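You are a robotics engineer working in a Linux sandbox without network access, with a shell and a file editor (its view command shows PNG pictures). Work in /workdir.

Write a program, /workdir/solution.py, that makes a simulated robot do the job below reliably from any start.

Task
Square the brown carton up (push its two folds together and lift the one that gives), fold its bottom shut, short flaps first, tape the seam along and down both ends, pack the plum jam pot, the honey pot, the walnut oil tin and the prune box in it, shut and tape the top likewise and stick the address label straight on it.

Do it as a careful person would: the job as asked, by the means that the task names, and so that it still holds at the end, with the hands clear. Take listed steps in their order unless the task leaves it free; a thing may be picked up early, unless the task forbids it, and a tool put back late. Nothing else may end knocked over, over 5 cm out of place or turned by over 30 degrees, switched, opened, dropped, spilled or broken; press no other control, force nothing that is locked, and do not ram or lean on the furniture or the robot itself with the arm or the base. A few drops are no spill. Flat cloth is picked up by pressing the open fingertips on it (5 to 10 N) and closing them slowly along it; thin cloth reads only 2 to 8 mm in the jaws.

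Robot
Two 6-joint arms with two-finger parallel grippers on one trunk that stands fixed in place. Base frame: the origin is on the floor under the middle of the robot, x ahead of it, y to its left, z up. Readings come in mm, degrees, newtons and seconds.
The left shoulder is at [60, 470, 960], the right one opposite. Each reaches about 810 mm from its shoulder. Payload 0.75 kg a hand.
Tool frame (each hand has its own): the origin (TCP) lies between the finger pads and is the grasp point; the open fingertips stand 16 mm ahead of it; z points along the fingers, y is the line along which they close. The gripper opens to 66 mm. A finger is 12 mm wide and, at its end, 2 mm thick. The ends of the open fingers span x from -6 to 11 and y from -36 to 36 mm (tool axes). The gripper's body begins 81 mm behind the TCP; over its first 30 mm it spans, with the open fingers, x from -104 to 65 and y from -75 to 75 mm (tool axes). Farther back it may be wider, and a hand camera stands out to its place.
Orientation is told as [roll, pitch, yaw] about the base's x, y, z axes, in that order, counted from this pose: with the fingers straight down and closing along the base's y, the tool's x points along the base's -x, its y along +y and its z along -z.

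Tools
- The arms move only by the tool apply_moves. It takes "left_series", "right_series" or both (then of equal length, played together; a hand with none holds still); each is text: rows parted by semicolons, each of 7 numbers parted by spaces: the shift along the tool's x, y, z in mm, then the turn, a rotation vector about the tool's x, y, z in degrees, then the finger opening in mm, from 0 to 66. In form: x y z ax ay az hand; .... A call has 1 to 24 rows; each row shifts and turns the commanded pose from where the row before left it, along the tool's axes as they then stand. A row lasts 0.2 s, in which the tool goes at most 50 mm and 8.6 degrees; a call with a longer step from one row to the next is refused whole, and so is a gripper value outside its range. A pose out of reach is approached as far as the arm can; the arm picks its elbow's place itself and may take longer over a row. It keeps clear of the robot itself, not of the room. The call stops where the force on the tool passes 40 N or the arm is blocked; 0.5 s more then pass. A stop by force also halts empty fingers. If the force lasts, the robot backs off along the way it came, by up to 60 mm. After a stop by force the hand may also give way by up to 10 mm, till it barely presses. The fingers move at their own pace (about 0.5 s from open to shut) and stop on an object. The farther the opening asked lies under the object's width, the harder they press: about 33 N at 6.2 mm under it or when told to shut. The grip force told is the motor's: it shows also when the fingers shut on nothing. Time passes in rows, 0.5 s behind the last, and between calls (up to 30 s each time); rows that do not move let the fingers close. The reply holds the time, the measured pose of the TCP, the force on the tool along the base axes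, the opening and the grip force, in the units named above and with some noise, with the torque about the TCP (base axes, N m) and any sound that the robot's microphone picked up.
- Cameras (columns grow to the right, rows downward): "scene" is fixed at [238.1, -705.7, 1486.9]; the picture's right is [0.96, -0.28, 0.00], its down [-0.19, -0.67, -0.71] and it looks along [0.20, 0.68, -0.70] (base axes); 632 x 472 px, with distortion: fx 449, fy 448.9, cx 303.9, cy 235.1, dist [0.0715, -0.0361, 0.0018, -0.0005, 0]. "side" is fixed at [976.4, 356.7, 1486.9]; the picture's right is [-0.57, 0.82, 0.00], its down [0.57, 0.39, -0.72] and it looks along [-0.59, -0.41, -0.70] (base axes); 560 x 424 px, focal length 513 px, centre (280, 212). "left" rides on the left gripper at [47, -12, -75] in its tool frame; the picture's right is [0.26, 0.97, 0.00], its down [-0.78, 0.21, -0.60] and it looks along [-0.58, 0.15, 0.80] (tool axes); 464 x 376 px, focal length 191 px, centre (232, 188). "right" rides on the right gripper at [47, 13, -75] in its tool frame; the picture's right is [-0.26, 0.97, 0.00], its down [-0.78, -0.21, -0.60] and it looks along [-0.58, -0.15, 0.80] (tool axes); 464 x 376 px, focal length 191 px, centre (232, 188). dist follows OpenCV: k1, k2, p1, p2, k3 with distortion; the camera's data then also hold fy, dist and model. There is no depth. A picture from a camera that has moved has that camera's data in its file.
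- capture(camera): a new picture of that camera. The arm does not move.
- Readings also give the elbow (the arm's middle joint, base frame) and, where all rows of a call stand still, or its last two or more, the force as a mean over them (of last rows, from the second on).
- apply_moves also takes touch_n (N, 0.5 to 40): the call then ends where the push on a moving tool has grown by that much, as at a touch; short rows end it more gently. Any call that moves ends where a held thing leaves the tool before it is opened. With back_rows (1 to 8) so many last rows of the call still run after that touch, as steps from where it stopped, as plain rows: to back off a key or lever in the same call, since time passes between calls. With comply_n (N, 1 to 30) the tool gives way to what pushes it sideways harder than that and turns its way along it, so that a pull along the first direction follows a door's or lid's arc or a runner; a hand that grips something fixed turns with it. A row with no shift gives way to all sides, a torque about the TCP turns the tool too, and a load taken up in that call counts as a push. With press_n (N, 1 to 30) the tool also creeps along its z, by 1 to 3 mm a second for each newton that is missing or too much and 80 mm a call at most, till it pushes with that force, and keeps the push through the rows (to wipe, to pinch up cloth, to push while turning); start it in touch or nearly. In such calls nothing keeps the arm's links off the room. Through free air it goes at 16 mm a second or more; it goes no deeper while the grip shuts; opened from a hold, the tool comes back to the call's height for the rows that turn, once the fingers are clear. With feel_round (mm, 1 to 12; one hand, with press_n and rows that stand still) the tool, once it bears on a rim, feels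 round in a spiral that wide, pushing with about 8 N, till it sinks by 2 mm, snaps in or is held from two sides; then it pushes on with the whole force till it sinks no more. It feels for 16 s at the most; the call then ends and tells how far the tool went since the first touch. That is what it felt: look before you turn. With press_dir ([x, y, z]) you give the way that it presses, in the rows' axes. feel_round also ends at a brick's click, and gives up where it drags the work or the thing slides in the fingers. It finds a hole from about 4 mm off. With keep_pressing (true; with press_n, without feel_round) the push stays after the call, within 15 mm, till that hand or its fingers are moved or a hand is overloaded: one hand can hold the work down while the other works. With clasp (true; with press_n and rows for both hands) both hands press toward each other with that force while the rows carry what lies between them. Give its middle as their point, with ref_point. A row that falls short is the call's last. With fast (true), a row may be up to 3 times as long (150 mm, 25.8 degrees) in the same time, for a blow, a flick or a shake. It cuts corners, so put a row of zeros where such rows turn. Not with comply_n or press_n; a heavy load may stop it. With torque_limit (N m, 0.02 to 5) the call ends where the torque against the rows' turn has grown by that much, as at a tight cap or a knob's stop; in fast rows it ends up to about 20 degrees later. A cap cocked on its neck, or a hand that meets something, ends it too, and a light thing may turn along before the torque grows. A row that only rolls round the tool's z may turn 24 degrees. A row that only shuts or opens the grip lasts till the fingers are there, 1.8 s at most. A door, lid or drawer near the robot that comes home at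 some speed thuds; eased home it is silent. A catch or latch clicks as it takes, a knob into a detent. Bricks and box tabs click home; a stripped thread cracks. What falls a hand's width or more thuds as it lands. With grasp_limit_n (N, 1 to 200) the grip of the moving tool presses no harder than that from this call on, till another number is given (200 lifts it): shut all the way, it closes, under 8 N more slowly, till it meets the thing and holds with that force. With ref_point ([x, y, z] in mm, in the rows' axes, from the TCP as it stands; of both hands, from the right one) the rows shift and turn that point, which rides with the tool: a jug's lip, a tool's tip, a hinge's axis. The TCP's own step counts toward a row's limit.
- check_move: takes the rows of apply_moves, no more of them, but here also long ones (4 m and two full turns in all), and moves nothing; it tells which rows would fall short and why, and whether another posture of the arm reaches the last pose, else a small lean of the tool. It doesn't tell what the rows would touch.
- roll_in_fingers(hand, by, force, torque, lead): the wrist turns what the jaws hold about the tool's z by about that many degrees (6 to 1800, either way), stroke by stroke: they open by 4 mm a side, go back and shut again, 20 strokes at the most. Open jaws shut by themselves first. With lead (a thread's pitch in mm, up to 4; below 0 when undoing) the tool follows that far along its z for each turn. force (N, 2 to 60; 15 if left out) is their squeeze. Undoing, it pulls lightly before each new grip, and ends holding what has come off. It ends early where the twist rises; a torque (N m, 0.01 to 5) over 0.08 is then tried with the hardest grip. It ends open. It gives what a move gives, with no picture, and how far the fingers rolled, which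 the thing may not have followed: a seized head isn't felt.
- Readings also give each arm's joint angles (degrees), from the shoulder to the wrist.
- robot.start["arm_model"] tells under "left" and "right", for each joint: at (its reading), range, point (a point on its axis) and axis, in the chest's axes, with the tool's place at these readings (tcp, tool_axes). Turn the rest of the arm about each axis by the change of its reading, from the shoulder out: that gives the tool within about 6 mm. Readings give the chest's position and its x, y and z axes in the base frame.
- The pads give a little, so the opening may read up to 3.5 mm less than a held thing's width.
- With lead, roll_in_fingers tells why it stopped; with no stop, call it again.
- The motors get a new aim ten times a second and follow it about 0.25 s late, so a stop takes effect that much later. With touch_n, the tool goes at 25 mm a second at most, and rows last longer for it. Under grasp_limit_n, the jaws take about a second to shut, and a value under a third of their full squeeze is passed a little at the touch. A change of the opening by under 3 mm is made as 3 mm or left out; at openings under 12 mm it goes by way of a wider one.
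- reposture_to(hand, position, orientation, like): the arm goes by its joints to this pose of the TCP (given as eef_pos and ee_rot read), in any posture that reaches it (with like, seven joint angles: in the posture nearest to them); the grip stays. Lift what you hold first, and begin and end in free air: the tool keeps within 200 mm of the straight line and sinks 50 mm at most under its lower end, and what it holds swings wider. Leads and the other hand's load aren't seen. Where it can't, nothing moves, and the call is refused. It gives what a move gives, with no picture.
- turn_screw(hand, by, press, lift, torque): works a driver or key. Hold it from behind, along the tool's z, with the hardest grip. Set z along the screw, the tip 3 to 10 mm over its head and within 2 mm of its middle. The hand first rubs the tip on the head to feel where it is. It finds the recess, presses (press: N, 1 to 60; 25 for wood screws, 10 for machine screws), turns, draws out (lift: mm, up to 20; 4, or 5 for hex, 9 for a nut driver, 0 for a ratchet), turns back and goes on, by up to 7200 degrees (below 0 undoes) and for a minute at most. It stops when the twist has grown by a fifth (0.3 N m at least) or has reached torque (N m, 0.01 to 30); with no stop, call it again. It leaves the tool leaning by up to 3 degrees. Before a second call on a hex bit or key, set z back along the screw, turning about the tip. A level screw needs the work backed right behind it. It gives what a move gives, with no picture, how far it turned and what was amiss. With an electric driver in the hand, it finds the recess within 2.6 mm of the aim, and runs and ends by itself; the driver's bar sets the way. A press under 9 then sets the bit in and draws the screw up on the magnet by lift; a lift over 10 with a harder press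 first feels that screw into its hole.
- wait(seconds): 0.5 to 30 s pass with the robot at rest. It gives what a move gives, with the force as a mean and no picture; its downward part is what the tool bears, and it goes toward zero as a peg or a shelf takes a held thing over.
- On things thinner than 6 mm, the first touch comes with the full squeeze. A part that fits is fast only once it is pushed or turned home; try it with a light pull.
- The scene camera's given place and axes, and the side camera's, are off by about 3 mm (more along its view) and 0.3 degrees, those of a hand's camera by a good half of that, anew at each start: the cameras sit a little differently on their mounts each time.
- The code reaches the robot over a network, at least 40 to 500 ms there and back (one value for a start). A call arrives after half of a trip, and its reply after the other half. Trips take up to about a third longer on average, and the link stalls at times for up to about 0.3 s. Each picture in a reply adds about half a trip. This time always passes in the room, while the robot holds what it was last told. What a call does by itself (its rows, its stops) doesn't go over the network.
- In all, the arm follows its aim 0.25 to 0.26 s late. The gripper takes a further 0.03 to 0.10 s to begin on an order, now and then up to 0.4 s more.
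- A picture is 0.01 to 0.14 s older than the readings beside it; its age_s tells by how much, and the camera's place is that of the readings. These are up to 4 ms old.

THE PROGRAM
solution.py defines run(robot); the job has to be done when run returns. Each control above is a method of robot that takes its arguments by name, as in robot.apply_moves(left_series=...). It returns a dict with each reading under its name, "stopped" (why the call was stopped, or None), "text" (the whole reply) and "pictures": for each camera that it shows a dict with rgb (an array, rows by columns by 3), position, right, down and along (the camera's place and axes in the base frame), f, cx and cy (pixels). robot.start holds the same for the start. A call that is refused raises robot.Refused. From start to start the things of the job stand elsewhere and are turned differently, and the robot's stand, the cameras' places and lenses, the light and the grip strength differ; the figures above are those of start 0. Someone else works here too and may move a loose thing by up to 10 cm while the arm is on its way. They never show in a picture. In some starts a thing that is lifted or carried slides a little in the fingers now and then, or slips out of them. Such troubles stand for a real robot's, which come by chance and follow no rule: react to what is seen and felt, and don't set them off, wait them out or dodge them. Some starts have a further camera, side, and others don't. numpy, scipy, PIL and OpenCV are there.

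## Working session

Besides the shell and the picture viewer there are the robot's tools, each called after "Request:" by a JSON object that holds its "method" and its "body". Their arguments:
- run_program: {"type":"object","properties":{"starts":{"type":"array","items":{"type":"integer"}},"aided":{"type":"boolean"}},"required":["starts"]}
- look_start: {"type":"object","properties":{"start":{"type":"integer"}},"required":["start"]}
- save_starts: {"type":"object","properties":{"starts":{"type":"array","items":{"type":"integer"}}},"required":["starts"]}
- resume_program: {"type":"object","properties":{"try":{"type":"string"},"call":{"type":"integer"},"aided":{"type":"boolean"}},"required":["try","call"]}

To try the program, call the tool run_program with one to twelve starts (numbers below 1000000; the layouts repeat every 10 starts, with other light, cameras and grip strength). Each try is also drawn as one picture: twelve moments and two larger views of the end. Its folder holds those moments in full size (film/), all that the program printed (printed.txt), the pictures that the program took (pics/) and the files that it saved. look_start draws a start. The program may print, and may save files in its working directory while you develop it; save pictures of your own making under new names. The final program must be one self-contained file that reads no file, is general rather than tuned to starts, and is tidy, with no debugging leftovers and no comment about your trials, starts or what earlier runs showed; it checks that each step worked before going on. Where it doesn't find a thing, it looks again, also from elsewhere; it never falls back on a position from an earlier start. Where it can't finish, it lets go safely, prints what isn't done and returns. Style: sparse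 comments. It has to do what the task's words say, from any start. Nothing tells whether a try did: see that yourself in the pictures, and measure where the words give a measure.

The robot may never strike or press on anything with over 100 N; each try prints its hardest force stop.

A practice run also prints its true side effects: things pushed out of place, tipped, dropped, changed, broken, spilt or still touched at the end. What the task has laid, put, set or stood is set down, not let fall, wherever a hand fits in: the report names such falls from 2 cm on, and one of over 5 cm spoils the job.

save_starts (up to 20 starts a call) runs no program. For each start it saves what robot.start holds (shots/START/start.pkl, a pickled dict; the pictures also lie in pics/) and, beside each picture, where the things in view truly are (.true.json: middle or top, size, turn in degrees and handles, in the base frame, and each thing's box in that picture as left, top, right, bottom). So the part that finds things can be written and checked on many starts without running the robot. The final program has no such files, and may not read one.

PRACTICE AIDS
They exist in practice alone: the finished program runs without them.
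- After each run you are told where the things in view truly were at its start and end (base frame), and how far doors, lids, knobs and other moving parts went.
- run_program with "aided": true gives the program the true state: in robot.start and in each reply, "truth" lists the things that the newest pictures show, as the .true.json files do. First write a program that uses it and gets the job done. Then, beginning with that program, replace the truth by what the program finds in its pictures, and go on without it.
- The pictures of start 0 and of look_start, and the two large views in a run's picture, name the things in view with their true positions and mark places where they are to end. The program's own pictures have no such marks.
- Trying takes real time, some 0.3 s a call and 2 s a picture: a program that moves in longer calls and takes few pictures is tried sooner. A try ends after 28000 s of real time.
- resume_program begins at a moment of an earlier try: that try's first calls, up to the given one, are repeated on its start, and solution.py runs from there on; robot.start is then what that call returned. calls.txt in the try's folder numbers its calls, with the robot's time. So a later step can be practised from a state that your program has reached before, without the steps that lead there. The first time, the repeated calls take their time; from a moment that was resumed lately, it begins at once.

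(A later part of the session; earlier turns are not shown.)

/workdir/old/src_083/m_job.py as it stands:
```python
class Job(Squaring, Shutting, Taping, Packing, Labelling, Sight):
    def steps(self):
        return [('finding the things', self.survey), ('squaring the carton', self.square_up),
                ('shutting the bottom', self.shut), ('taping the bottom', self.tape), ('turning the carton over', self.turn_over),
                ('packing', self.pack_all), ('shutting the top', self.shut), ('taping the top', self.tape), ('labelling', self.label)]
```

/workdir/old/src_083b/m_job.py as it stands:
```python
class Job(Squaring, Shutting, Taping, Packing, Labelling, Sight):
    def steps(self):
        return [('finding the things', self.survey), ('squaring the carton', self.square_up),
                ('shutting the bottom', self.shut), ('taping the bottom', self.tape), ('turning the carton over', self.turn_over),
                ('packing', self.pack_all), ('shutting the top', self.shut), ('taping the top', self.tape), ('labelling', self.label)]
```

```bash
cd /workdir; cat src/a_geometry.py src/b_arm.py
```

```text
import contextlib
import itertools

import cv2
import numpy as np
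from scipy import ndimage, sparse
from scipy.optimize import least_squares
from scipy.sparse.csgraph import dijkstra
from scipy.spatial.distance import cdist
from scipy.spatial.transform import Rotation

X, Y, Z = np.eye(3)
DOWN = np.diag([-1.0, 1.0, -1.0])


class Failure(Exception):
    """A step cannot be done."""


def require(condition, complaint):
    if not condition:
        raise Failure(complaint)


def persist(attempt, complaint, tries=3):
    require(any(attempt() for _ in range(tries)), complaint)


def vec(*values):
    return np.array(values, float)


def unit(v):
    return np.asarray(v, float) / np.linalg.norm(v, axis=-1, keepdims=True)


def norm(v):
    return np.linalg.norm(v, axis=-1)


def sind(angle):
    return np.sin(np.radians(angle))


def cosd(angle):
    return np.cos(np.radians(angle))


def atand(y, x):
    return np.degrees(np.arctan2(y, x))


def wrap(angle, period=360.0):
    return (angle + period / 2) % period - period / 2


def rot_x(angle):
    c, s = cosd(angle), sind(angle)
    return np.array([[1, 0, 0], [0, c, -s], [0, s, c]])


def rot_y(angle):
    c, s = cosd(angle), sind(angle)
    return np.array([[c, 0, s], [0, 1, 0], [-s, 0, c]])


def rot_z(angle):
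    c, s = cosd(angle), sind(angle)
    return np.array([[c, -s, 0], [s, c, 0], [0, 0, 1]])


def from_rotvec(degrees):
    return cv2.Rodrigues(np.radians(np.asarray(degrees, float)))[0]


def to_rotvec(matrix):
    return np.degrees(Rotation.from_matrix(matrix).as_rotvec())


def heading(azimuth, elevation=0.0):
    return vec(cosd(azimuth) * cosd(elevation), sind(azimuth) * cosd(elevation), sind(elevation))


def axes(z, x=None, y=None):
    """Rotation with the given z axis and its x (or y) axis as near as possible to the one given."""
    z = unit(z)
    y = unit(np.cross(z, x)) if y is None else unit(y - z * np.dot(y, z))
    return np.column_stack([np.cross(y, z), y, z])


class Pose:
    def __init__(self, p=(0, 0, 0), R=np.eye(3)):
        self.p, self.R = np.array(p, float), np.array(R, float)

    def __matmul__(self, other):
        if isinstance(other, Pose):
            return Pose(self.p + self.R @ other.p, self.R @ other.R)
        return np.asarray(other, float) @ self.R.T + self.p

    def __add__(self, shift):
        return Pose(self.p + shift, self.R)

    def __sub__(self, shift):
        return Pose(self.p - shift, self.R)

    @property
    def inv(self):
        return Pose(-self.R.T @ self.p, self.R.T)

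    @property
    def yaw(self):
        return atand(self.R[1, 0], self.R[0, 0])

    def ahead(self, distance):
        return self + distance * self.R[:, 2]

    def turned(self, rotvec, about):
        R = from_rotvec(rotvec)
        return Pose(about + R @ (self.p - about), R @ self.R)

    def toward(self, other, share):
        turn = to_rotvec(self.R.T @ other.R)
        return Pose(self.p + share * (other.p - self.p), self.R @ from_rotvec(share * turn))

    def gap(self, other):
        return norm(other.p - self.p), norm(to_rotvec(self.R.T @ other.R))

    @staticmethod
    def small(six):
        return Pose(six[:3], from_rotvec(six[3:]))

    @staticmethod
    def placing(local, point, R):
        """The pose with rotation R that brings its point `local` to `point`."""
        return Pose(point - R @ np.asarray(local, float), R)
JOINTS = [0, 1, 3, 4, 5, 6]
TIP = vec(2.5, 0, 16)
OPEN = 66.0
STIFFNESS = vec(1.1, 4.6, 4.3, 0.8, 1.5, 0.15)  # N m per degree


def block(*spans, step=20):
    """Points spread through a box."""
    ticks = [np.linspace(low, high, int(np.ceil(abs(high - low) / step)) + 1) for low, high in spans]
    return np.stack(np.meshgrid(*ticks, indexing='ij'), -1).reshape(-1, 3)


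PALM = [block((-25, 25), (-75, 75), (-105, -80), step=26), block((-40, 22), (-22, 22), (-200, -100), step=33),
        block((-106, -55), (-30, 30), (-140, -95), step=30), block((38, 64), (-24, 24), (-96, -70), step=26)]
FINGER = np.vstack([block((-5 - 25 * k, 9 + 21 * k), (5 * k, 2 + 24 * k), (z, z), step=30)
                    for z in np.arange(16, -66, -10) for k in [min(1, (16 - z) / 60)]])


def dense(poses, speed=20.0, turn=6.0):
    """The poses with more between them."""
    filled = [poses[0]]
    for start, goal in zip(poses, poses[1:]):
        steps = int((np.array(start.gap(goal)) / (speed, turn)).max()) + 1
        filled += [start.toward(goal, k / steps) for k in range(1, steps + 1)]
    return filled


def fingers(grip):
    return [(FINGER + Y * grip / 2) * vec(1, side, 1) for side in (1, -1)]


def hand_points(grip):
    return np.vstack(PALM + fingers(grip))


class Arm:
    """Kinematics and state of one arm. Poses are true ones unless they are called nominal."""

    def __init__(self, name, model, chest):
        self.name = name
        points, joint_axes = np.array(model['point'])[JOINTS], np.array(model['axis'])[JOINTS]
        self.range = np.array(model['range'])[JOINTS]
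        self.sign = np.sign(joint_axes[0, 2])
        self.shoulder = points[1] + chest
        at = np.array(model['at'])[JOINTS]
        self.upper = (rot_z(self.sign * at[0]) @ rot_y(at[1])).T @ (points[2] - points[1]) * vec(1, 0, 1)
        self.fore = norm(points[4] - points[2])
        self.hand = norm(model['tcp'] - points[4])
        self.offsets, self.base, self.mount = np.zeros(6), Pose(), Pose()
        self.grip = OPEN
        self.unload()

    def unload(self):
        self.push_at, self.load = TIP, np.zeros((0, 3))

    def links(self, q):
        """Nominal elbow, wrist and tool pose."""
        swing = rot_z(self.sign * q[0])
        forearm = swing @ rot_y(q[1] + q[2])
        elbow = self.shoulder + swing @ rot_y(q[1]) @ self.upper
        wrist = elbow + self.fore * forearm[:, 2]
        R = forearm @ rot_z(self.sign * q[3]) @ rot_y(q[4]) @ rot_z(self.sign * q[5])
        return elbow, wrist, Pose(wrist + self.hand * R[:, 2], R)

    def nominal(self, q):
        return self.links(q)[2]

    def pose_at(self, q):
        return self.base @ self.nominal(q + self.offsets)

    def shell(self, q, grip):
        """Balls that stand for the hand and the arm's links: centres and radii."""
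        elbow, wrist, tool = self.links(q + self.offsets)
        hand = tool @ np.vstack([hand_points(grip), self.load])
        links = np.vstack([np.linspace(self.shoulder, elbow, 8), np.linspace(elbow, wrist, 10)])
        return self.base @ np.vstack([hand, links]), np.r_[np.zeros(len(hand)), np.full(len(links), 40.0)]

    def bodies(self, hand_only=False):
        """Convex parts of the arm as it stands."""
        parts = [self.pose @ part for part in fingers(self.width)]
        if hand_only:
            return parts
        joints = self.base @ np.array([self.shoulder, *self.links(self.q + self.offsets)[:2]])
        ball = 38 * unit(block((-1, 1), (-1, 1), (-1, 1), step=0.7))
        return parts + [self.pose @ part for part in PALM] + [np.vstack([a + ball, b + ball]) for a, b in zip(joints, joints[1:])]

    def nominal_solutions(self, pose):
        w = pose.p - self.hand * pose.R[:, 2] - self.shoulder
        upper, reach = norm(self.upper), norm(w)
        cosine = (reach ** 2 - upper ** 2 - self.fore ** 2) / (2 * upper * self.fore)
        if abs(cosine) > 1:
            return []
        bend, crook = np.degrees(np.arccos(cosine)), atand(self.upper[0], self.upper[2])
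        swing = atand(w[1], w[0])
        q1 = atand(norm(w[:2]), w[2]) - atand(self.fore * sind(bend), upper + self.fore * cosine) - crook
        M = (rot_z(swing) @ rot_y(q1 + bend + crook)).T @ pose.R
        a, b, c = atand(M[1, 2], M[0, 2]), atand(norm(M[:2, 2]), M[2, 2]), atand(M[2, 1], -M[2, 0])
        s = self.sign
        return [vec(s * swing, q1, bend + crook, s * wrap(a + flip), -b if flip else b, s * wrap(c + flip))
                for flip in (0, 180)]

    def margin(self, q):
        """Degrees to the nearest joint limit or to the stretched elbow."""
        return min((q - self.range[:, 0]).min(), (self.range[:, 1] - q).min(), q[2] - 15)

    def solutions(self, pose):
        found = [wrap(q - self.offsets) for q in self.nominal_solutions(self.base.inv @ pose)]
        return [q for q in found if self.margin(q) > 1]

    def joints_for(self, pose, near):
        return min(self.solutions(pose), key=lambda q: norm(q - near), default=None)

    def track(self, poses, q):
        """Joints along closely spaced poses, or None where the arm cannot follow them."""
        path = []
        for pose in poses:
            following = self.joints_for(pose, q)
            if following is None or np.abs(following - q).max() > 50:
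                return None
            q = following
            path.append(q)
        return path

    def can_follow(self, route):
        poses = dense(route)
        return any(self.track(poses, q) for q in self.solutions(poses[0]))

    def within_reach(self, pose, reach, axis, about):
        """The pose turned about an axis by as much as it takes to bring the wrist this near the shoulder."""
        turned = [pose.turned(angle * axis, about) for angle in range(0, 45, 2)]
        return next((each for each in turned if norm(each.ahead(-self.hand).p - self.shoulder) < reach), turned[-1])

    def read(self, reply):
        get = lambda key: reply[f'{self.name}_{key}']
        R = Rotation.from_euler('xyz', get('ee_rot'), degrees=True).as_matrix() @ DOWN
        self.reading = Pose(get('eef_pos'), R)
        self.q = np.array(get('joint angles'))[JOINTS]
        self.pose = self.pose_at(self.q)
        self.force = np.array(reply.get(f'{self.name}_mean force', get('contact_force')))
        self.width = get('grip_width')

    def forget_aim(self):
        self.aim_q, self.sent = self.q.copy(), self.reading
        self.push, self.lag, self.slip = np.zeros(3), np.zeros(3), np.zeros(6)

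    @property
    def aim(self):
        return self.pose_at(self.aim_q)

    def strain(self, q, push):
        """How far the soft joints must be aimed beyond q for the hand to push with this force."""
        if not push.any():
            return 0
        point = self.pose_at(q) @ self.push_at
        return vec(*[(self.pose_at(q + 0.1 * step) @ self.push_at - point) @ push for step in np.eye(6)]) / 1.745 / STIFFNESS

    def sag(self, q):
        """How far weight and friction leave the joints from their aim."""
        elbow, wrist, tool = self.links(q)
        outward = heading(self.sign * q[0])
        load = (0.55 * (elbow - self.shoulder) + 0.35 * (wrist - elbow) + 0.3 * (tool.p - wrist)) @ outward / 300
        friction = vec(0, 0.2 + 0.85 * abs(load), 0.42, 0.2, 0.2, 0.15)
        return vec(0, 1.7 * load - 0.45, 0.25, 0, 0, 0) - friction * self.slip

    def stairs(self, path):
        """The path with shoulder and elbow moving in turn where their friction would add up."""
        steps, last = [], self.aim_q
        for goal, *rest in path:
            change = goal - last
            if change[1] * change[2] < 0 and min(last[2], goal[2]) < 62:
                parts = int(abs(change[2]) / 2) + 1
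                ease = np.sign(change) * vec(0, 0.15, 0.15, 0, 0, 0)
                first, second = np.eye(6)[[1, 2] if change[1] < 0 else [2, 1]]
                for q in np.linspace(last, goal, parts + 1)[1:]:
                    steps += [(q - second * (change / parts + ease), *rest)] * 2 + [(q - first * ease, *rest)] * 2
            else:
                steps.append((goal, *rest))
            last = goal
        return steps

    def commands(self, steps):
        """Nominal poses and grips to command for these steps, after the present one."""
        commands, self.lag = [(self.sent, self.grip)], np.zeros(3)
        for q, self.grip, self.push in steps:
            self.slip = np.clip(self.slip + np.clip((q - self.aim_q) / 0.15, -1, 1), -1, 1)
            self.aim_q = q
            commands.append((self.nominal(q + self.strain(q, self.push) - self.sag(q)), self.grip))
        return commands

    def row(self, pose, grip):
        step = self.sent.inv @ pose
        six = np.round(np.r_[step.p, to_rotvec(step.R)], 3)
        self.sent = self.sent @ Pose.small(six)
        return ' '.join(f'{value:.3f}' for value in (*six, grip))


class Body:
    """Both arms, with the motions that the job is made of."""

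    def __init__(self, robot):
        self.robot = robot
        start = robot.start
        chest = np.round(start['chest position'])
        self.arms = [Arm(name, start['arm_model'][name], chest) for name in ('left', 'right')]
        self.left, self.right = self.arms
        for arm in self.arms:
            arm.read(start)
            arm.forget_aim()

    def call(self, control, **arguments):
        try:
            reply = getattr(self.robot, control)(**arguments)
        except self.robot.Refused as refusal:
            raise Failure(f'{control} was refused: {refusal}')
        if 'left_eef_pos' in reply:
            for arm in self.arms:
                arm.read(reply)
        return reply

    def play(self, paths, **options):
        """Runs paths {arm: [(joints, grip, push), ...]} of equal length. Returns False if something is in the way.

        Friction in a stretched arm can pass for a force, so a stopped path is taken up again while it makes headway."""
        held = {arm: [(arm.aim_q, arm.grip, arm.push)] for arm in self.arms if arm not in paths}
        for attempt in range(5):
            if self.send({arm: arm.stairs(path) if attempt and held else path for arm, path in paths.items()}, **options):
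                return True
            if held:
                self.send(held)
            done = min(np.argmin([norm(q - arm.q) for q, _, _ in path]) for arm, path in paths.items())
            if attempt and not done:
                break
            paths = {arm: path[done:] for arm, path in paths.items()}
        return False

    def send(self, paths, **options):
        commands = {arm: arm.commands(path) for arm, path in paths.items()}
        rows = {arm: [] for arm in paths}
        for legs in zip(*[zip(own, own[1:]) for own in commands.values()]):
            parts = int((np.array([start.gap(goal) for (start, _), (goal, _) in legs]) / (48, 8.3)).max()) + 1
            for arm, ((start, _), (goal, grip)) in zip(paths, legs):
                rows[arm] += [arm.row(start.toward(goal, k / parts), grip) for k in range(1, parts + 1)]
        for first in range(0, max(map(len, rows.values())), 24):
            series = {f'{arm.name}_series': '; '.join(own[first:first + 24]) for arm, own in rows.items()}
            reply = self.call('apply_moves', **series, **options)
            if reply['stopped'] or 'out of reach' in reply['text']:
                for arm in self.arms:
                    arm.forget_aim()
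                return False
        return True

    def follow(self, routes, speed=30.0, turn=6.0, rest=0, **options):
        """Straight moves of all arms in step through waypoints: poses, (pose, grip) or (pose, grip, push)."""
        routes = {arm: route if isinstance(route, list) else [route] for arm, route in routes.items()}
        paths = {arm: [(arm.aim_q, arm.grip, arm.push)] for arm in routes}
        for waypoints in zip(*routes.values()):
            legs, steps = {}, 1
            for arm, waypoint in zip(routes, waypoints):
                q, *held = paths[arm][-1]
                goal, *given = waypoint if isinstance(waypoint, tuple) else (waypoint,)
                grip, push = given + held[len(given):]
                legs[arm] = arm.pose_at(q), goal, grip, push
                distance, angle = arm.pose_at(q).gap(goal)
                steps = max(steps, int(np.ceil(max(distance / speed, angle / turn, norm(push - held[1]) / 2.5) - 1e-3)))
            shares = np.arange(1, steps + 1) / steps
            for arm, (start, goal, grip, push) in legs.items():
                q, _, pushed = paths[arm][-1]
                path = arm.track([start.toward(goal, share) for share in shares], q)
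                if path is None:
                    raise Failure(f'the {arm.name} hand cannot reach {np.round(goal.p)}')
                paths[arm] += [(q, grip, pushed + share * (push - pushed)) for q, share in zip(path, shares)]
        return self.play({arm: path[1:] + path[-1:] * rest for arm, path in paths.items()}, **options)

    def move(self, arm, route, **options):
        return self.follow({arm: route}, **options)

    def set_grip(self, arm, width, **options):
        return self.play({arm: [(arm.aim_q, width, arm.push)]}, **options)

    def press(self, pushes, **options):
        return self.follow({arm: (arm.aim, arm.grip, vec(*push)) for arm, push in pushes.items()}, **options)

    def lead(self, routes, limit=14.0, speed=8.0, free=None, **options):
        """Follows waypoints one call each, aiming ahead by as much as the hands have lagged.

        The first hand's lag along `free` is left alone."""
        routes = {arm: route if isinstance(route, list) else [route] for arm, route in routes.items()}
        for waypoints in zip(*routes.values()):
            goals = {arm: each if isinstance(each, tuple) else (each,) for arm, each in zip(routes, waypoints)}
            lags = {arm: arm.lag for arm in routes}
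            if not self.follow({arm: (goal + arm.lag, *rest) for arm, (goal, *rest) in goals.items()}, speed=speed, **options):
                return False
            for arm, (goal, *_) in goals.items():
                error = goal.p - arm.pose.p
                if free is not None and arm is next(iter(goals)):
                    error -= free * (error @ free)
                lag = lags[arm] + 0.7 * error
                arm.lag = lag * min(1, limit / max(norm(lag), 1e-6))
        return True

    def settle(self, goals, tolerance=1.5, tries=4, **options):
        """Goes to the goals and takes up what the soft joints leave."""
        for _ in range(tries):
            if not self.lead(goals, rest=1, **options):
                return False
            if all(norm(goal.p - arm.pose.p) < tolerance for arm, goal in goals.items()):
                break
        return True

    def back_off(self, arm):
        """Takes a hand up and off what it touches, by the first way that the arm can follow."""
        for back, up in ((50, 70), (20, 70), (60, 30), (0, 50), (50, 0)):
            route = [arm.aim + min(up, 25) * Z, arm.aim.ahead(-back) + up * Z]
            if arm.track(dense([arm.aim, *route]), arm.aim_q):
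                return self.move(arm, [(route[0], arm.grip, 0 * Z), route[1]], speed=15)
        return self.press({arm: 0 * Z})

    def swing(self, arm, goal):
        """Moves by the joints. Rows cannot take the wrist through its straight posture."""
        start = arm.aim_q
        if start[4] * goal[4] < 0:
            before, after = (start + (goal - start) * np.clip((bend * np.sign(goal[4]) - start[4]) / (goal[4] - start[4]), 0, 1)
                             for bend in (-12, 12))
            if not (self.swing(arm, before) and self.reposture(arm, after)):
                return False
        steps = int(np.ceil(np.abs((goal - arm.aim_q) / (4, 4, 4, 6, 6, 7)).max() - 0.01))
        return self.play({arm: [(q, arm.grip, arm.push) for q in np.linspace(arm.aim_q, goal, steps + 1)[1:]]})

    def reposture(self, arm, q):
        goal = arm.nominal(q)
        angles = Rotation.from_matrix(goal.R @ DOWN).as_euler('xyz', degrees=True)
        reply = self.call('reposture_to', hand=arm.name, position=goal.p.tolist(), orientation=angles.tolist(),
                          like=np.insert(q, 2, 0).tolist())
        arm.aim_q, arm.sent = q, goal
        if reply['stopped']:
            arm.forget_aim()
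        return not reply['stopped']
```

```bash
cd /workdir; cat src/h_shut.py src/i_tape.py
```

```text
class Shutting:
    """Folding the flaps of the carton's upper end. Places are given along the seam, toward the left arm, and up."""

    @property
    def top(self):
        return Pose(self.carton.pose.p + HEIGHT / 2 * Z, rot_z(self.carton.pose.yaw))

    @property
    def end(self):
        return TOP if self.carton.pose.R[2, 2] > 0 else BOTTOM

    @property
    def short_flaps(self):
        return {self.left: 'left', self.right: 'right'}

    @property
    def long_flaps(self):
        return dict(zip(self.arms, LONG[::-self.end]))

    def fold_of(self, side):
        return self.carton.folds[side, self.end]

    def expect(self, fold, *sides, **others):
        """Looks whether these flaps have come to about this angle. Other flaps are taken to be at the angles given."""
        self.look(self.carton.but(folds={(side, self.end): angle for side, angle in (dict.fromkeys(sides, fold) | others).items()}))
        self.review(*[(side, self.end) for side in sides])
        return all(abs(self.fold_of(side) - fold) < 22 for side in sides)

    def beside(self, side, R, inward, up, along=0.0, finger=0.0):
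        """Tool pose with the inner fingertip at this place from the middle of a crease."""
        hinge = self.carton.hinge(side, self.end)
        point = TIP + Y * np.sign(hinge.R[:, 1] @ R[:, 1]) * finger
        return Pose.placing(point, hinge @ vec(along, inward, up), R)

    def folding(self, side, R, angle, radius, along=0.0, grip=OPEN, sense=1, share=1.0):
        """Waypoint at which a fingertip holds a flap at this angle, from outside (sense 1) or from inside."""
        normal = sense * vec(0, cosd(angle), -sind(angle))
        _, inward, up = radius * vec(0, sind(angle), cosd(angle)) - (4 if grip else 7) * normal
        torque = (5.8 if side in SHORT else 9.0) * (12 + 0.33 * abs(angle))
        push = self.carton.hinge(side, self.end).R @ normal * share * torque / radius
        return self.beside(side, R, inward, up, along, grip / 2), grip, push

    def over_flap(self, side, tilt, lean=0.0, roll=1):
        return self.carton.hinge(side, self.end).R @ rot_y(lean) @ rot_x(tilt) @ axes(-Z, x=roll * X)

    def over_short_flap(self, arm):
        return self.over_flap('left', 13, 16) if arm is self.left else self.over_flap('right', 14)

    def over_long_flap(self, arm):
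        return self.over_flap(self.long_flaps[arm], *((18, 0) if arm is self.left else (8, -28)), roll=-1)

    def spread(self, sides, turn, angle=-75):
        """Bends two opposite flaps outward, both at once so that the carton stays where it is."""
        near = lambda arm, inward, up: self.beside(sides[arm], turn(arm), inward, up, finger=OPEN / 2)
        bent = lambda arm, k, share=1.0: self.folding(sides[arm], turn(arm), k, 55, sense=-1, share=share)
        self.come_to(lambda: {arm: (OPEN, [near(arm, 33, 110), near(arm, 30, 55), bent(arm, angle)[0]]) for arm in self.arms})
        self.follow({arm: [near(arm, 33, 105), near(arm, 30, 62)] for arm in self.arms}, speed=15)
        self.lead({arm: [near(arm, 25, 55), near(arm, 12, 55)] for arm in self.arms})
        self.lead({arm: [bent(arm, k) for k in np.linspace(0, angle, 7)] for arm in self.arms}, limit=25)
        self.follow({arm: [bent(arm, angle + 25, 0), near(arm, -15, 110)] for arm in self.arms}, speed=12)
        return self.expect(angle / 2, *sides.values())

    def spread_flaps(self):
        """Makes room for the hand that packs."""
        self.centre()
        persist(lambda: self.spread(self.short_flaps, self.over_short_flap), 'the short flaps do not stay open')
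        persist(lambda: self.spread(self.long_flaps, self.over_long_flap), 'the long flaps do not stay open')

    def fold_short_flaps(self, angle=113):
        sides, turn = self.short_flaps, self.over_short_flap
        near = lambda arm, inward, up: self.beside(sides[arm], turn(arm), inward, up, finger=OPEN / 2)
        bent = lambda arm, k, share=1.0: self.folding(sides[arm], turn(arm), k, 52, share=share)
        out = FLAP * sind(min(0, *map(self.fold_of, SHORT))) - 26
        self.come_to(lambda: {arm: (OPEN, [near(arm, out, 95), near(arm, out, 50), bent(arm, angle)[0]]) for arm in self.arms})
        self.lead({arm: [near(arm, out, 85), near(arm, out, 58)] + [near(arm, k, 51) for k in np.arange(out + 8, -15, 19)]
                   for arm in self.arms})
        self.lead({arm: [bent(arm, k) for k in (-3, 15, 35, 60, 85, 100, angle)] for arm in self.arms}, limit=20)
        self.follow({arm: [bent(arm, 90, 0.3), bent(arm, 60, 0), near(arm, 35, 100)] for arm in self.arms}, speed=10)
        return self.expect(61, *SHORT)

    def closing(self, arm, angle, share=1.0):
        """Waypoint of a shut hand that folds its long flap."""
        turn, along = (slanted(-70, -32), 40) if arm is self.left else (slanted(55, -30), -20)
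        radius = np.interp(angle, (-30, 20, 48, 88), (54, 60, 60, 50))
        return self.folding(self.long_flaps[arm], self.top.R @ turn, angle, radius, along, 0, share=share)

    def come_behind(self, arm, *onward):
        """Brings a shut hand to the outside of its long flap, in a posture that suits the poses ahead."""
        side, touch = self.long_flaps[arm], self.closing(arm, 0)[0]
        near = lambda out, up: touch + self.carton.hinge(side, self.end).R @ vec(0, FLAP * sind(min(0, self.fold_of(side))) - out, up)
        self.approach(arm, 0, [near(31, 4), near(7, -9), touch, self.closing(arm, 88)[0], *onward])
        self.lead({arm: near(19, -6)})
        self.settle({arm: near(7, -9)}, tolerance=3, tries=3)

    def arc(self, arm, angles):
        return [self.closing(arm, angle) for angle in angles if angle > min(-1, self.fold_of(self.long_flaps[arm]))]

    def anchoring(self, along, up):
        """Pose in which the right hand's pads, which alone grip card, bear on its half of the top."""
        return self.top @ at_tip(vec(along, -30, up), axes(heading(55, -42), x=heading(145)))

    def holding(self, across, up, grip, push):
        """Waypoint of the right hand over the far end of the seam."""
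        return self.top @ at_tip(vec(66, across, up), slanted(40, -36)), grip, -push * Z

    def fold_first_flap(self):
        """The left hand lies across both short flaps till the right hand's long flap covers them."""
        left, right, side = self.left, self.right, self.long_flaps[self.right]
        bar = lambda up, push, along=-58: (self.top @ at_tip(vec(along, 48, up), axes(heading(180, -38), x=-Y)), 0, -push * Z)
        self.come_behind(right, self.anchoring(-20, 4), self.holding(0, 7, OPEN, 0)[0])
        self.approach(left, 0, [bar(95, 0)[0], bar(-9, 0)[0]])
        self.look()
        self.lead({left: [bar(66, 0), bar(46, 0), bar(26, 2), bar(8, 4), bar(-5, 7), bar(-9, 9)]})
        self.lead({right: self.arc(right, (-30, -15, 0))}, limit=25, free=Z)
        self.lead({right: self.arc(right, (12, 24, 36, 48))}, limit=25)
        caught = self.expect(48, side, left=90, right=90)
        self.move(left, [bar(22, 0), bar(95, 0, -40)], speed=12)
        if not caught:
            return False
        self.lead({right: self.arc(right, (60, 75, 88)) + [self.closing(right, 90, 1.5)]}, limit=25)
        return self.expect(90, side)

    def fold_second_flap(self):
        left, right = self.left, self.right
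        anchor = self.anchoring(-20, 4)
        self.move(right, (anchor, 0, -9 * Z))
        self.come_behind(left)
        arc = self.arc(left, (-30, -15, 0, 12, 24, 36, 48, 60, 75, 88)) + [self.closing(left, 90, 1.5)]
        self.lead({right: [(anchor, 0, -9 * Z - push * (1, 1, 0)) for _, _, push in arc], left: arc}, limit=25, free=Z)
        if self.expect(90, self.long_flaps[left]):
            return True
        self.back_off(left)
        return False

    def hold_seam(self):
        """The right hand takes both long flaps over."""
        left, right = self.left, self.right
        self.move(right, self.closing(right, 88, 0.6))
        self.lead({right: [self.holding(-28, 13, 0, 3), self.holding(-26, 14, OPEN, 3), self.holding(-10, 14, OPEN, 3),
                           self.holding(0, 13, OPEN, 3), self.holding(0, 7, OPEN, 12)]})
        self.press({right: -20 * Z}, rest=1)
        self.move(left, [(left.aim + 30 * Z, 0, 0 * Z), left.aim.ahead(-60) + 50 * Z], speed=15)
        return self.expect(90, *LONG)

    def fold_long_flaps(self):
        if self.fold_first_flap() and (self.fold_second_flap() or self.fold_second_flap()) and self.hold_seam():
            return True
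        for arm in self.arms:
            self.back_off(arm)
        sprung = {(side, self.end): min(self.fold_of(side), 60 if side in SHORT else 48) for side in LONG + SHORT}
        self.look_again(self.carton.but(folds=sprung))
        self.review(*sprung)
        self.centre()
        return False

    def shut(self):
        self.centre()
        persist(self.fold_short_flaps, 'the short flaps do not fold')
        persist(self.fold_long_flaps, 'the long flaps do not fold')
GUN_WEIGHT = 4.5
USUAL_HOLD = Pose((183, 33.5, 2), rot_y(-41) @ rot_z(180))


def tape_shown(views, face):
    """By how much the middle of a face is more orange than its sides, in each picture that shows it."""
    patches = face @ (block((-8, 8), (-12, 12), (0, 0), step=3) + np.outer((0, 45, -45), Y)[:, None])
    for view in views:
        seen = view.sample(view.image, patches)
        chroma, free = sum(tones(seen)[1:]), seen[..., 3] > 250
        if unit(view.pose.p - face.p) @ face.R[:, 2] > 0.2 and free[0].mean() > 0.3 and free[1:].mean() > 0.15:
            yield np.median(chroma[0][free[0]]) - np.median(chroma[1:][free[1:]])


class Taping:
    gun_home = None

    def gun_routes(self, gun):
        grasps = [gun @ Pose((182, 33.5, -1), rot_x(-lean) @ rot_y(-slant) @ rot_z(180))
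                  for slant in (36, 29, 22) for lean in (18, 15, 21, 12, 24, 9)]
        grasp = self.roomy(self.left, grasps, 22)[0]
        return [[grasp.ahead(-60) + 20 * Z, grasp]]

    def holds_gun(self):
        return 15 < self.left.width < 28

    def check_hold(self):
        """Sees how the gun lies in the fingers."""
        left, last = self.left, self.hold
        require(self.holds_gun(), 'the tape gun has slipped out of the hand')
        hold = lambda values: Pose(vec(last.p[0], *USUAL_HOLD.p[1:]) + values[[1, 5, 2]],
                                   rot_z(values[4]) @ rot_x(values[3]) @ rot_y(values[0]) @ last.R)
        shape = lambda values: THINGS['tape gun'].at(left.pose @ hold(values).inv)
        match = Match([self.view('left', with_load=True)], shape, (8, 4, 2, 3, 1.5, 1), slack=0.3).fit([(0,), (14,), (-14,)])
        if match.quality > 0.45:
            self.hold = Pose(hold(match.values).p, rot_y(match.values[0]) @ last.R)
        left.load, left.push_at = self.hold.inv @ GUN, self.hold.inv.p

    def drop_grip(self):
        left = self.left
        self.move(left, (left.aim + left.lag, 45, 0 * Z), rest=3)
        left.unload()
        self.move(left, [left.aim.ahead(-30), left.aim.ahead(-60) + 30 * Z], speed=12)

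    def take_gun(self):
        left = self.left
        left.grip = 44
        self.find('tape gun')
        grasp = self.close_in(left, 'tape gun', self.gun_routes, wrist=1)[1]
        self.gun_home = self.gun_home or self.places['tape gun']
        self.move(left, [grasp.ahead(-45), grasp.ahead(-15)], speed=12)
        self.settle({left: grasp}, tolerance=2)
        self.set_grip(left, 0)
        self.hold = USUAL_HOLD
        if self.holds_gun():
            left.load = self.hold.inv @ GUN
            inward = (left.shoulder - grasp.p) * vec(1, 1, 0)
            drawn = lambda reach, up: grasp + unit(inward) * max(0, norm(inward) - reach) + up * Z
            # The shoulder cannot lift the gun at full stretch.
            self.move(left, [(drawn(615, 8), 0, Z), (drawn(604, 35), 0, GUN_WEIGHT * Z), drawn(598, 80), drawn(560, 200)], speed=10)
        if not self.holds_gun():
            self.drop_grip()
        return self.holds_gun()

    def rolling(self, along, up, slope, forward=0.0, upward=0.0):
        """Waypoint with the roller's axle at this place by the seam and the gun's handle rising at this slope."""
        gun = self.top @ Pose((along, 0, up + 2), rot_x(90) @ rot_z(slope))
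        return gun @ self.hold, 0, self.top.R @ vec(forward, 0, GUN_WEIGHT + upward)

    def roll(self, *stations, give=None):
        """Along the direction `give` the aim stays with the roller, so that it bears with the station's push alone."""
        left, roller = self.left, self.hold.inv.p
        for pose, *rest in (self.rolling(*station) for station in stations):
            if give is not None:
                pose += give * np.clip((left.pose @ roller - pose @ roller) @ give, -22, 22)
                left.lag -= give * (left.lag @ give)
            self.lead({left: (pose, *rest)}, free=give)

    def tape_near_end(self):
        left, right, seam = self.left, self.right, self.top.R[:, 0]
        self.travel(left, [self.rolling(*station)[0] for station in
                           ((-150, -42, 95), (-124, 0, 90), (-110, 22, 85), (0, 12, 80), (110, 12, 60), (124, -40, 25))], wrist=1)
        self.check_hold()
        self.settle({left: self.rolling(-140, -47, 95)[0]}, tolerance=2.5)
        self.roll((-127, -47, 95), (-123, -47, 95, 3))
        self.roll((-124, -47, 95, 6), *[(-124, up, 95, 6.5, 2) for up in (-45, -33, -20, -8)], (-124, 1, 95, 5, 2), give=seam)
        self.roll((-122, 8, 94, 1, 2))
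        self.check_hold()
        self.roll((-118, 17, 92, 1, 2), (-108, 20, 90, 1, 1), (-98, 14, 88, 1, -3))
        self.roll((-94, 12, 88, 2, -7), (-80, 12, 88, 2, -7), give=Z)
        self.check_hold()
        self.move(right, [(right.aim + 25 * Z, OPEN, 0 * Z), right.aim.ahead(-50) + vec(50, -60, 20)], speed=15)

    def tape_far_end(self):
        left, right, seam = self.left, self.right, self.top.R[:, 0]
        self.approach(right, 0, [self.anchoring(-50, 50), self.anchoring(-50, 0)])
        self.look()
        self.check_hold()
        self.lead({right: [self.anchoring(-50, 22), (self.anchoring(-50, 6), 0, -4 * Z)]})
        self.press({right: -14 * Z})
        self.roll((98, 12, 60, 2, -6), (108, 12, 54, 2, -6), give=Z)
        self.roll((120, 13, 44, 2, -2), (129, 6, 35, 1, -1), (128, -6, 31, 0, -1))
        self.roll((124, -7, 30, -4), *[(124, up, 30, -7, -1) for up in (-8, -19, -31, -42)], give=seam)
        self.check_hold()
        self.move(left, [self.rolling(*station) for station in ((150, -42, 35), (185, -25, 42), (180, 55, 42))], speed=10)
        self.back_off(right)

    def run_tape(self):
        self.tape_near_end()
        self.roll(*[(along, 12, slope, 2, -7) for along, slope in ((-55, 85), (-28, 85), (0, 85), (30, 80), (60, 72), (85, 66))], give=Z)
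        self.tape_far_end()

    def return_gun(self):
        left = self.left
        self.check_hold()
        places = [self.gun_home @ Pose(-shift * Y, rot_z(-turn)) @ Pose(self.hold.p, rot_x(-lean) @ self.hold.R)
                  for lean in range(6, 28, 3) for turn in (0, 3, 6) for shift in (0, 8, 16)]
        place = self.roomy(left, places, 16)[0]
        self.travel(left, [place + 120 * Z, place], wrist=1)
        self.lead({left: [place + up * Z for up in (60, 30, 14, 6)]})
        self.move(left, (place + left.lag, 0, 0 * Z), rest=1)
        self.drop_grip()
        self.spot('tape gun', [self.view('left')]) or self.find('tape gun')

    def is_taped(self):
        """Looks at both ends and at the seam."""
        self.assume(self.carton.but(taped=(self.end,)))
        self.come_to_ends()
        faces = [Pose((along, 0, 2)) for along in (-80, 0, 80)] + [Pose((113.5 * sign, 0, -18), rot_y(90 * sign)) for sign in (1, -1)]
        shown = lambda: [max(tape_shown(self.pictures, self.top @ face), default=0) > 0.2 for face in faces]
        if not all(shown()[:3]):
            self.pictures.append(self.peer(self.left, self.top.p, 230))
        return all(shown())

    def press_seam(self):
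        """Holds the carton for another strip of tape."""
        if self.expect(90, *LONG):
            self.approach(self.right, OPEN, [self.holding(0, up, OPEN, 0)[0] for up in (60, 5)])
            self.lead({self.right: [self.holding(0, 25, OPEN, 0), self.holding(0, 7, OPEN, 6)]})
            self.press({self.right: -20 * Z}, rest=1)
        else:
            persist(self.fold_long_flaps, 'the long flaps do not fold')

    def tape(self):
        for attempt in range(3):
            if attempt:
                self.press_seam()
            persist(self.take_gun, 'the tape gun does not stay in the hand')
            try:
                self.run_tape()
            finally:
                self.return_gun()
            if self.is_taped():
                return
        raise Failure('the tape does not show along the seam and down both ends')
```

```bash
cd /workdir; cat src/j_turn.py src/k_pack.py src/l_label.py src/m_job.py
```

```text
TURNING_PLACE = Pose((415, -25, TABLE), rot_z(66))
ROLLING_AXIS = Pose((420, -25, 925), rot_z(85))
CLASP_HEIGHT = 20.0
CLASP_TILT = 36.0  # steep enough for the hands to clear the goods and the robot's platform


class Turning:
    """Moving the carton between both hands' fingertips. Tilted fingers may slip, so in the air they are level."""

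    @property
    def footing(self):
        return Pose((*self.carton.pose.p[:2], TABLE), self.top.R)

    def clasping(self, place, roll, tilt, out=0.0, force=12.0):
        """Waypoints of both hands on the end walls of the carton, rolled by this much from bottom up."""
        frame = place @ Pose(R=rot_x(180 - roll))
        height = CLASP_HEIGHT - 10 * np.sign(tilt) * (1 - cosd(tilt))  # the hand pivots on the finger that touches
        waypoints = {}
        for arm, sign in zip(self.arms, (1, -1)):
            tip = frame @ vec(sign * (113.5 + 10 * sind(abs(tilt)) + out), 0, height)
            pose = at_tip(tip, frame.R @ axes(vec(-sign * cosd(tilt), 0, sind(tilt)), y=-Z))
            waypoints[arm] = arm.within_reach(pose, 572, Z, tip), 16, -sign * force * frame.R[:, 0]
        return waypoints

    def upright(self, end, place, up, tilt, *rest):
        """Such waypoints for the carton on, or this far over, a place on the table."""
        middle = place + (HEIGHT / 2 + (2 if end == TOP else FLAP) + up) * Z
        return self.clasping(middle, 90 + 90 * end, -end * tilt, *rest)

    def together(self, steps):
        return {arm: [step[arm] for step in steps] for arm in self.arms}

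    def bear(self, steps, speed=14.0, **options):
        """Moves the clasping hands in one go, aimed ahead by their present lag."""
        lags = {arm: arm.lag for arm in self.arms}
        self.follow({arm: [(pose + lags[arm], *rest) for pose, *rest in route] for arm, route in self.together(steps).items()},
                    speed=speed, **options)
        for arm in self.arms:
            arm.lag = lags[arm]
        return norm(self.left.pose @ TIP - self.right.pose @ TIP) > 210

    def turning(self):
        """Waypoints that drag the carton to where there is room, that roll it over, and that lower it."""
        return ([self.upright(BOTTOM, TURNING_PLACE, 1, tilt) for tilt in (CLASP_TILT, 10)],
                [self.clasping(ROLLING_AXIS - ROLLING_AXIS.R @ rot_x(180 - roll) @ (CLASP_HEIGHT * Z), roll, 0) for roll in range(0, 181, 15)],
                [self.upright(TOP, TURNING_PLACE, *each) for each in ((60, 6), (25, 13), (8, 14))])

    def come_to_ends(self):
        """Brings the hands to both ends of the carton, in postures that suit the way ahead."""
        way = sum(self.turning(), []) if self.end == BOTTOM else [self.upright(TOP, STATIONS[TOP], 0, CLASP_TILT)]
        first = lambda: self.upright(self.end, self.footing, 38, CLASP_TILT, 40)
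        self.come_to(lambda: {arm: (16, [step[arm][0] for step in (first(), *way)]) for arm in (self.right, self.left)})

    def clasp(self):
        self.come_to_ends()
        here = lambda up, *rest: self.upright(self.end, self.footing, up, CLASP_TILT, *rest)
        self.lead(self.together([here(10, 16, 0)]), speed=15)
        self.settle({arm: pose for arm, (pose, *_) in here(0, 8).items()}, tolerance=2.5)
        self.lead(self.together([here(0, 0, 2), here(0)]))
        return here(-3 * self.end)

    def unclasp(self, place, tilt):
        self.bear([self.upright(self.end, place, -3, tilt, 0, 0), self.upright(self.end, place, 0, tilt, 18, 0)], speed=6)
        self.bear([self.upright(self.end, place, 55, max(tilt, 30), 55, 0)])

    def moved_to(self, place):
        return self.carton.but(place @ self.footing.inv @ self.carton.pose)

    def is_at(self, place, distance, angle):
        return (np.array(place.gap(self.footing)) < (distance, angle)).all()

    def centre(self):
        """Slides the carton back to its station if it has strayed."""
        station = STATIONS[self.end]
        for _ in range(2):
            if not self.is_at(station, 16, 7):
                self.bear([self.clasp(), self.upright(self.end, station, -3 * self.end, CLASP_TILT)])
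                self.unclasp(station, CLASP_TILT)
                if not self.look(self.moved_to(station)):
                    self.look_again(self.carton)

    def roll_over(self):
        """One go at turning the carton from bottom up to top up. Returns whether the hands have kept it."""
        place, (drag, rolling, lowering) = TURNING_PLACE, self.turning()
        turned = self.carton.but(place @ Pose((HEIGHT / 2 + 2) * Z), folds={(side, TOP): 0.0 for side in LONG + SHORT})
        held = self.bear([self.clasp(), *drag])
        self.look(self.moved_to(place))
        if not (held and self.is_at(place, 15, 8)):
            self.unclasp(place, 10)
            self.look_again(self.carton)
            return False
        if not (self.bear(rolling[:1]) and self.bear(rolling[1:]) and self.bear(lowering)):
            for arm in self.arms:
                self.back_off(arm)
            self.look_again(self.carton, turned)
            return False
        self.bear([self.upright(TOP, place, -3, 14)], speed=6, rest=1)
        self.assume(turned)
        self.bear([self.upright(TOP, each, -3, CLASP_TILT) for each in (place, STATIONS[TOP])])
        self.unclasp(STATIONS[TOP], CLASP_TILT)
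        if not self.look(self.moved_to(STATIONS[TOP])):
            self.look_again(self.carton)
        return True

    def turn_over(self):
        persist(lambda: self.roll_over() or self.end == TOP, 'the carton slips out of the hands')
# Where each thing goes, along and across the seam, and the turns and leans with which the hand fits in there.
SLOTS = {'plum jam pot': (5, -44, [(85, 18)]), 'honey pot': (5, 44, [(90, -13)]),
         'walnut oil tin': (70, 0, [(180, 14), (0, -13)]), 'prune box': (-62, 0, [(0, 14), (180, -11)])}


class Packing:
    def over_slot(self, name, hold, up):
        pose = self.footing @ Pose((*SLOTS[name][:2], 7)) @ hold + up * Z
        return self.left.within_reach(pose, 565 if up > 80 else 575, unit(np.cross(Z, self.left.shoulder - pose.p)), pose.p)

    def picks(self, name, thing):
        """Poses that take the thing with room for the hand and the least tilt, each with its pose in the slot."""
        holds, tilts = {}, {}
        for tilt, (turn, lean) in itertools.product((0, 8, -8, 15, -15), SLOTS[name][2]):
            hold = Pose((GOODS[name][2] - 6) * Z, axes(vec(-sind(lean), 0, -cosd(lean)), x=X))
            for angle in self.footing.yaw + turn + np.arange(-120, 121, 20) if 'pot' in name else (thing.yaw, thing.yaw + 180):
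                pick, placed_hold = Pose(thing.p, rot_z(angle)) @ hold.turned(tilt * X, hold.p), Pose(R=rot_z(turn)) @ hold
                if self.left.can_follow(self.packing_route(name, pick, placed_hold)):
                    holds[pick], tilts[pick] = placed_hold, abs(tilt)
        picks = self.roomy(self.left, holds, 16, 120)
        return {pick: holds[pick] for pick in picks if tilts[pick] == tilts[picks[0]]}

    def packing_route(self, name, pick, hold):
        return [pick + 70 * Z, pick, pick + 190 * Z] + [self.over_slot(name, hold, up) for up in (175, 120, 0)]

    def holds_good(self, name):
        return abs(self.left.width - GOODS[name][1]) < 7

    def lower_in(self, name, hold):
        """Returns whether the thing has come down on the carton's floor."""
        left, over = self.left, lambda up: self.over_slot(name, hold, up)
        self.look()
        self.move(left, over(120), speed=25)
        self.lead({left: [over(up) for up in (90, 76, 74)]}, speed=15)
        self.lead({left: [over(up) for up in (45, 20)]}, speed=10)
        if left.pose.p[2] < over(38).p[2]:
            self.settle({left: over(1)}, tolerance=3)
        if left.pose.p[2] < over(14).p[2]:
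            return True
        self.move(left, [left.aim + 40 * Z, over(120), over(175)], speed=15)
        return False

    def pack(self, name):
        left, width, holds = self.left, GOODS[name][1], {}

        def routes(thing):
            holds.clear()
            holds.update(self.picks(name, thing))
            return [self.packing_route(name, *each) for each in holds.items()]

        left.grip = min(OPEN, width + 22)
        pick = self.close_in(left, name, routes)[1]
        hold = holds[min(holds, key=lambda each: each.gap(pick)[1])]
        self.lead({left: [pick + up * Z for up in (65, 45, 30, 12, 0)]})
        self.set_grip(left, 0)
        for waypoint in (pick + 25 * Z, [pick + 190 * Z, self.over_slot(name, hold, 175)]):
            if self.holds_good(name):
                self.move(left, waypoint, speed=25)
        if not self.holds_good(name):
            self.set_grip(left, OPEN)
            self.back_off(left)
            return False
        if not (self.lower_in(name, hold) or self.lower_in(name, hold)):
            self.move(left, [pick + 190 * Z, pick + 20 * Z])
            self.settle({left: pick})
            self.set_grip(left, OPEN)
            raise Failure(f'the {name} does not go down into the carton')
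        self.set_grip(left, width + 9)
        self.move(left, [left.aim + 30 * Z] + [self.over_slot(name, hold, up) for up in (100, 150)], speed=15, rest=1)
        self.look()
        return True

    def pack_all(self):
        self.spread_flaps()
        for name in GOODS:
            self.centre()
            self.travel(self.right, at_tip(vec(440, -190, 1010), slanted(100, -45)))
            persist(lambda: self.pack(name), f'the {name} does not stay in the hand')
PINCH = -43.0  # where along the label the fingertips hold it


def held_label(root, values):
    """The outline of a label that droops from the fingers, turned and shifted in them."""
    turn, bend, curl, along, across = values
    flat = THINGS['label'].edges
    flat = placed(Pose(R=rot_z(turn)) @ Pose((along - PINCH, across, 0)), flat[flat[:, 0, 0] > PINCH + 8])
    reach, side, _ = flat[:, 0].T
    edges = np.array([piece @ rot_y(bend + curl * x / 100).T for piece, x in zip(flat, reach)])
    chord = bend + curl * reach / 200
    edges[:, 0] = np.c_[reach * cosd(chord), side, -reach * sind(chord)]
    return placed(root, edges), []


class Labelling:
    @property
    def label_place(self):
        return self.top @ Pose((0, -32, 1))

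    def pinching(self, label, along, up, slope):
        """Pose of the right hand at the near end of a label, fingers over and under it."""
        return label @ at_tip(vec(along, 0, up), axes(heading(0, -slope), y=Z))

    def dabbing(self, along, up, across=0):
        return self.label_place @ at_tip(vec(along, across, up), slanted(-110, -45))

    def take_label(self):
        right = self.right
        right.grip = 24
        self.find('label')
        route = lambda label: [self.pinching(label, *each, 30) for each in ((-72, 60), (-68, 0), (PINCH, 0), (-50, 110))]
        self.close_in(right, 'label', lambda label: [route(label)], wrist=-1)
        label = self.note('label', self.places['label'])
        at = lambda along, up: self.pinching(label, along, up, 30)
        self.lead({right: [at(-72, 40), at(-70, 20), at(-68, 0)]})
        self.settle({right: at(-64, 0)})
        self.settle({right: at(PINCH, 0)}, tolerance=2)
        self.set_grip(right, 0)
        self.move(right, [at(-45, 10), at(-48, 25), at(-50, 50), at(-50, 110)], speed=8)

    def bring_label(self):
        """Holds the label over the carton. Returns how it lies in the fingers, or None if it is not there."""
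        right = self.right
        right.load = block((-38, 38), (-40, 0), (16, 110))
        self.travel(right, [self.pinching(self.label_place, *each) for each in ((-40, 110, 10), (-40, 60, 10), (PINCH, 3, 26))], wrist=-1)
        right.unload()
        self.come_to(lambda: {self.left: (30, [self.dabbing(60, 110, 90), self.dabbing(35, 0)])})
        root = right.pose @ Pose(TIP, axes(Y, x=Z))
        match = Match(self.pictures, lambda values: held_label(root, values), (5, 8, 12, 3, 2), 'white')
        turn, _, _, along, across = match.fit(itertools.product((0, -14, 14), (3,), (20, 45))).values
        return Pose(PINCH * X, rot_z(turn)) @ Pose((along - PINCH, across, 0)) if match.quality > 0.45 else None

    def lay_label(self, offset):
        """The label's far half is laid on the carton and pressed on before the fingers let go of its near end."""
        left, right, dab = self.left, self.right, self.dabbing
        at = lambda *place: self.pinching(self.label_place @ offset.inv, *place)
        self.lead({right: [at(*each) for each in ((-40, 70, 10), (-40, 50, 10), (-41, 35, 12), (-42, 20, 18), (-43, 8, 24), (-43, 5, 25))]}, rest=1)
        self.lead({left: [dab(45, 50, 20), dab(35, 20), (dab(35, 2), 30, -3 * Z)]})
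        self.press({left: -8 * Z}, rest=1)
        self.move(right, (right.aim + 5 * Z, 14), rest=2)
        self.move(right, [at(-62, 12, 25), at(-80, 25, 25)], speed=5, rest=1)
        self.move(right, at(-130, 80, 25))
        for along in (10, -15, -45, 50):
            self.move(left, [(left.aim + 20 * Z, 30, 0 * Z), dab(along, 18)])
            self.move(left, (dab(along, 0), 30, -8 * Z), rest=1)
        self.move(left, [(left.aim + 30 * Z, 30, 0 * Z), dab(0, 120, 40)])

    def check_label(self):
        for attempt in range(3):
            picture = self.peer(self.left, self.label_place.p, 220, attempt)
            self.look()
            match = THINGS['label'].refine([picture, *self.pictures], self.label_place + Z, (0, -15, 15), rise=2)
            if match.good:
                return require(match.pose.gap(self.label_place)[1] < 6, 'the label is stuck on askew')
        raise Failure('the label is not to be seen on the carton')

    def label(self):
        for attempt in range(3):
            self.take_label()
            offset = self.bring_label()
            if offset or not self.spot('label', self.views() + [self.peer(self.right, self.places['label'].p)]):
                break
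        self.lay_label(offset or self.bring_label() or Pose())
        self.check_label()
class Job(Squaring, Shutting, Taping, Turning, Packing, Labelling, Sight):
    def steps(self):
        return [('find the things', self.survey), ('square the carton up', self.square_up),
                ('shut the bottom', self.shut), ('tape the bottom', self.tape), ('turn the carton over', self.turn_over),
                ('pack the goods', self.pack_all), ('shut the top', self.shut), ('tape the top', self.tape),
                ('stick the label on', self.label)]

    def clear_hands(self):
        """Lets go of what the fingers still hold or press and takes the hands away."""
        for arm in self.arms:
            with contextlib.suppress(Failure):
                self.move(arm, (arm.aim, max(arm.grip, min(OPEN, arm.width + 14)), 0 * Z), rest=3)
                arm.unload()
                self.back_off(arm)


def run(robot):
    job = Job(robot)
    steps = job.steps()
    for number, (_, step) in enumerate(steps):
        try:
            step()
        except Failure as failure:
            job.clear_hands()
            print(f'Stopped because {failure}. Not done:', '; '.join(name for name, _ in steps[number:]))
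            return
    job.clear_hands()
    print('The carton is packed, taped and labelled.')
```

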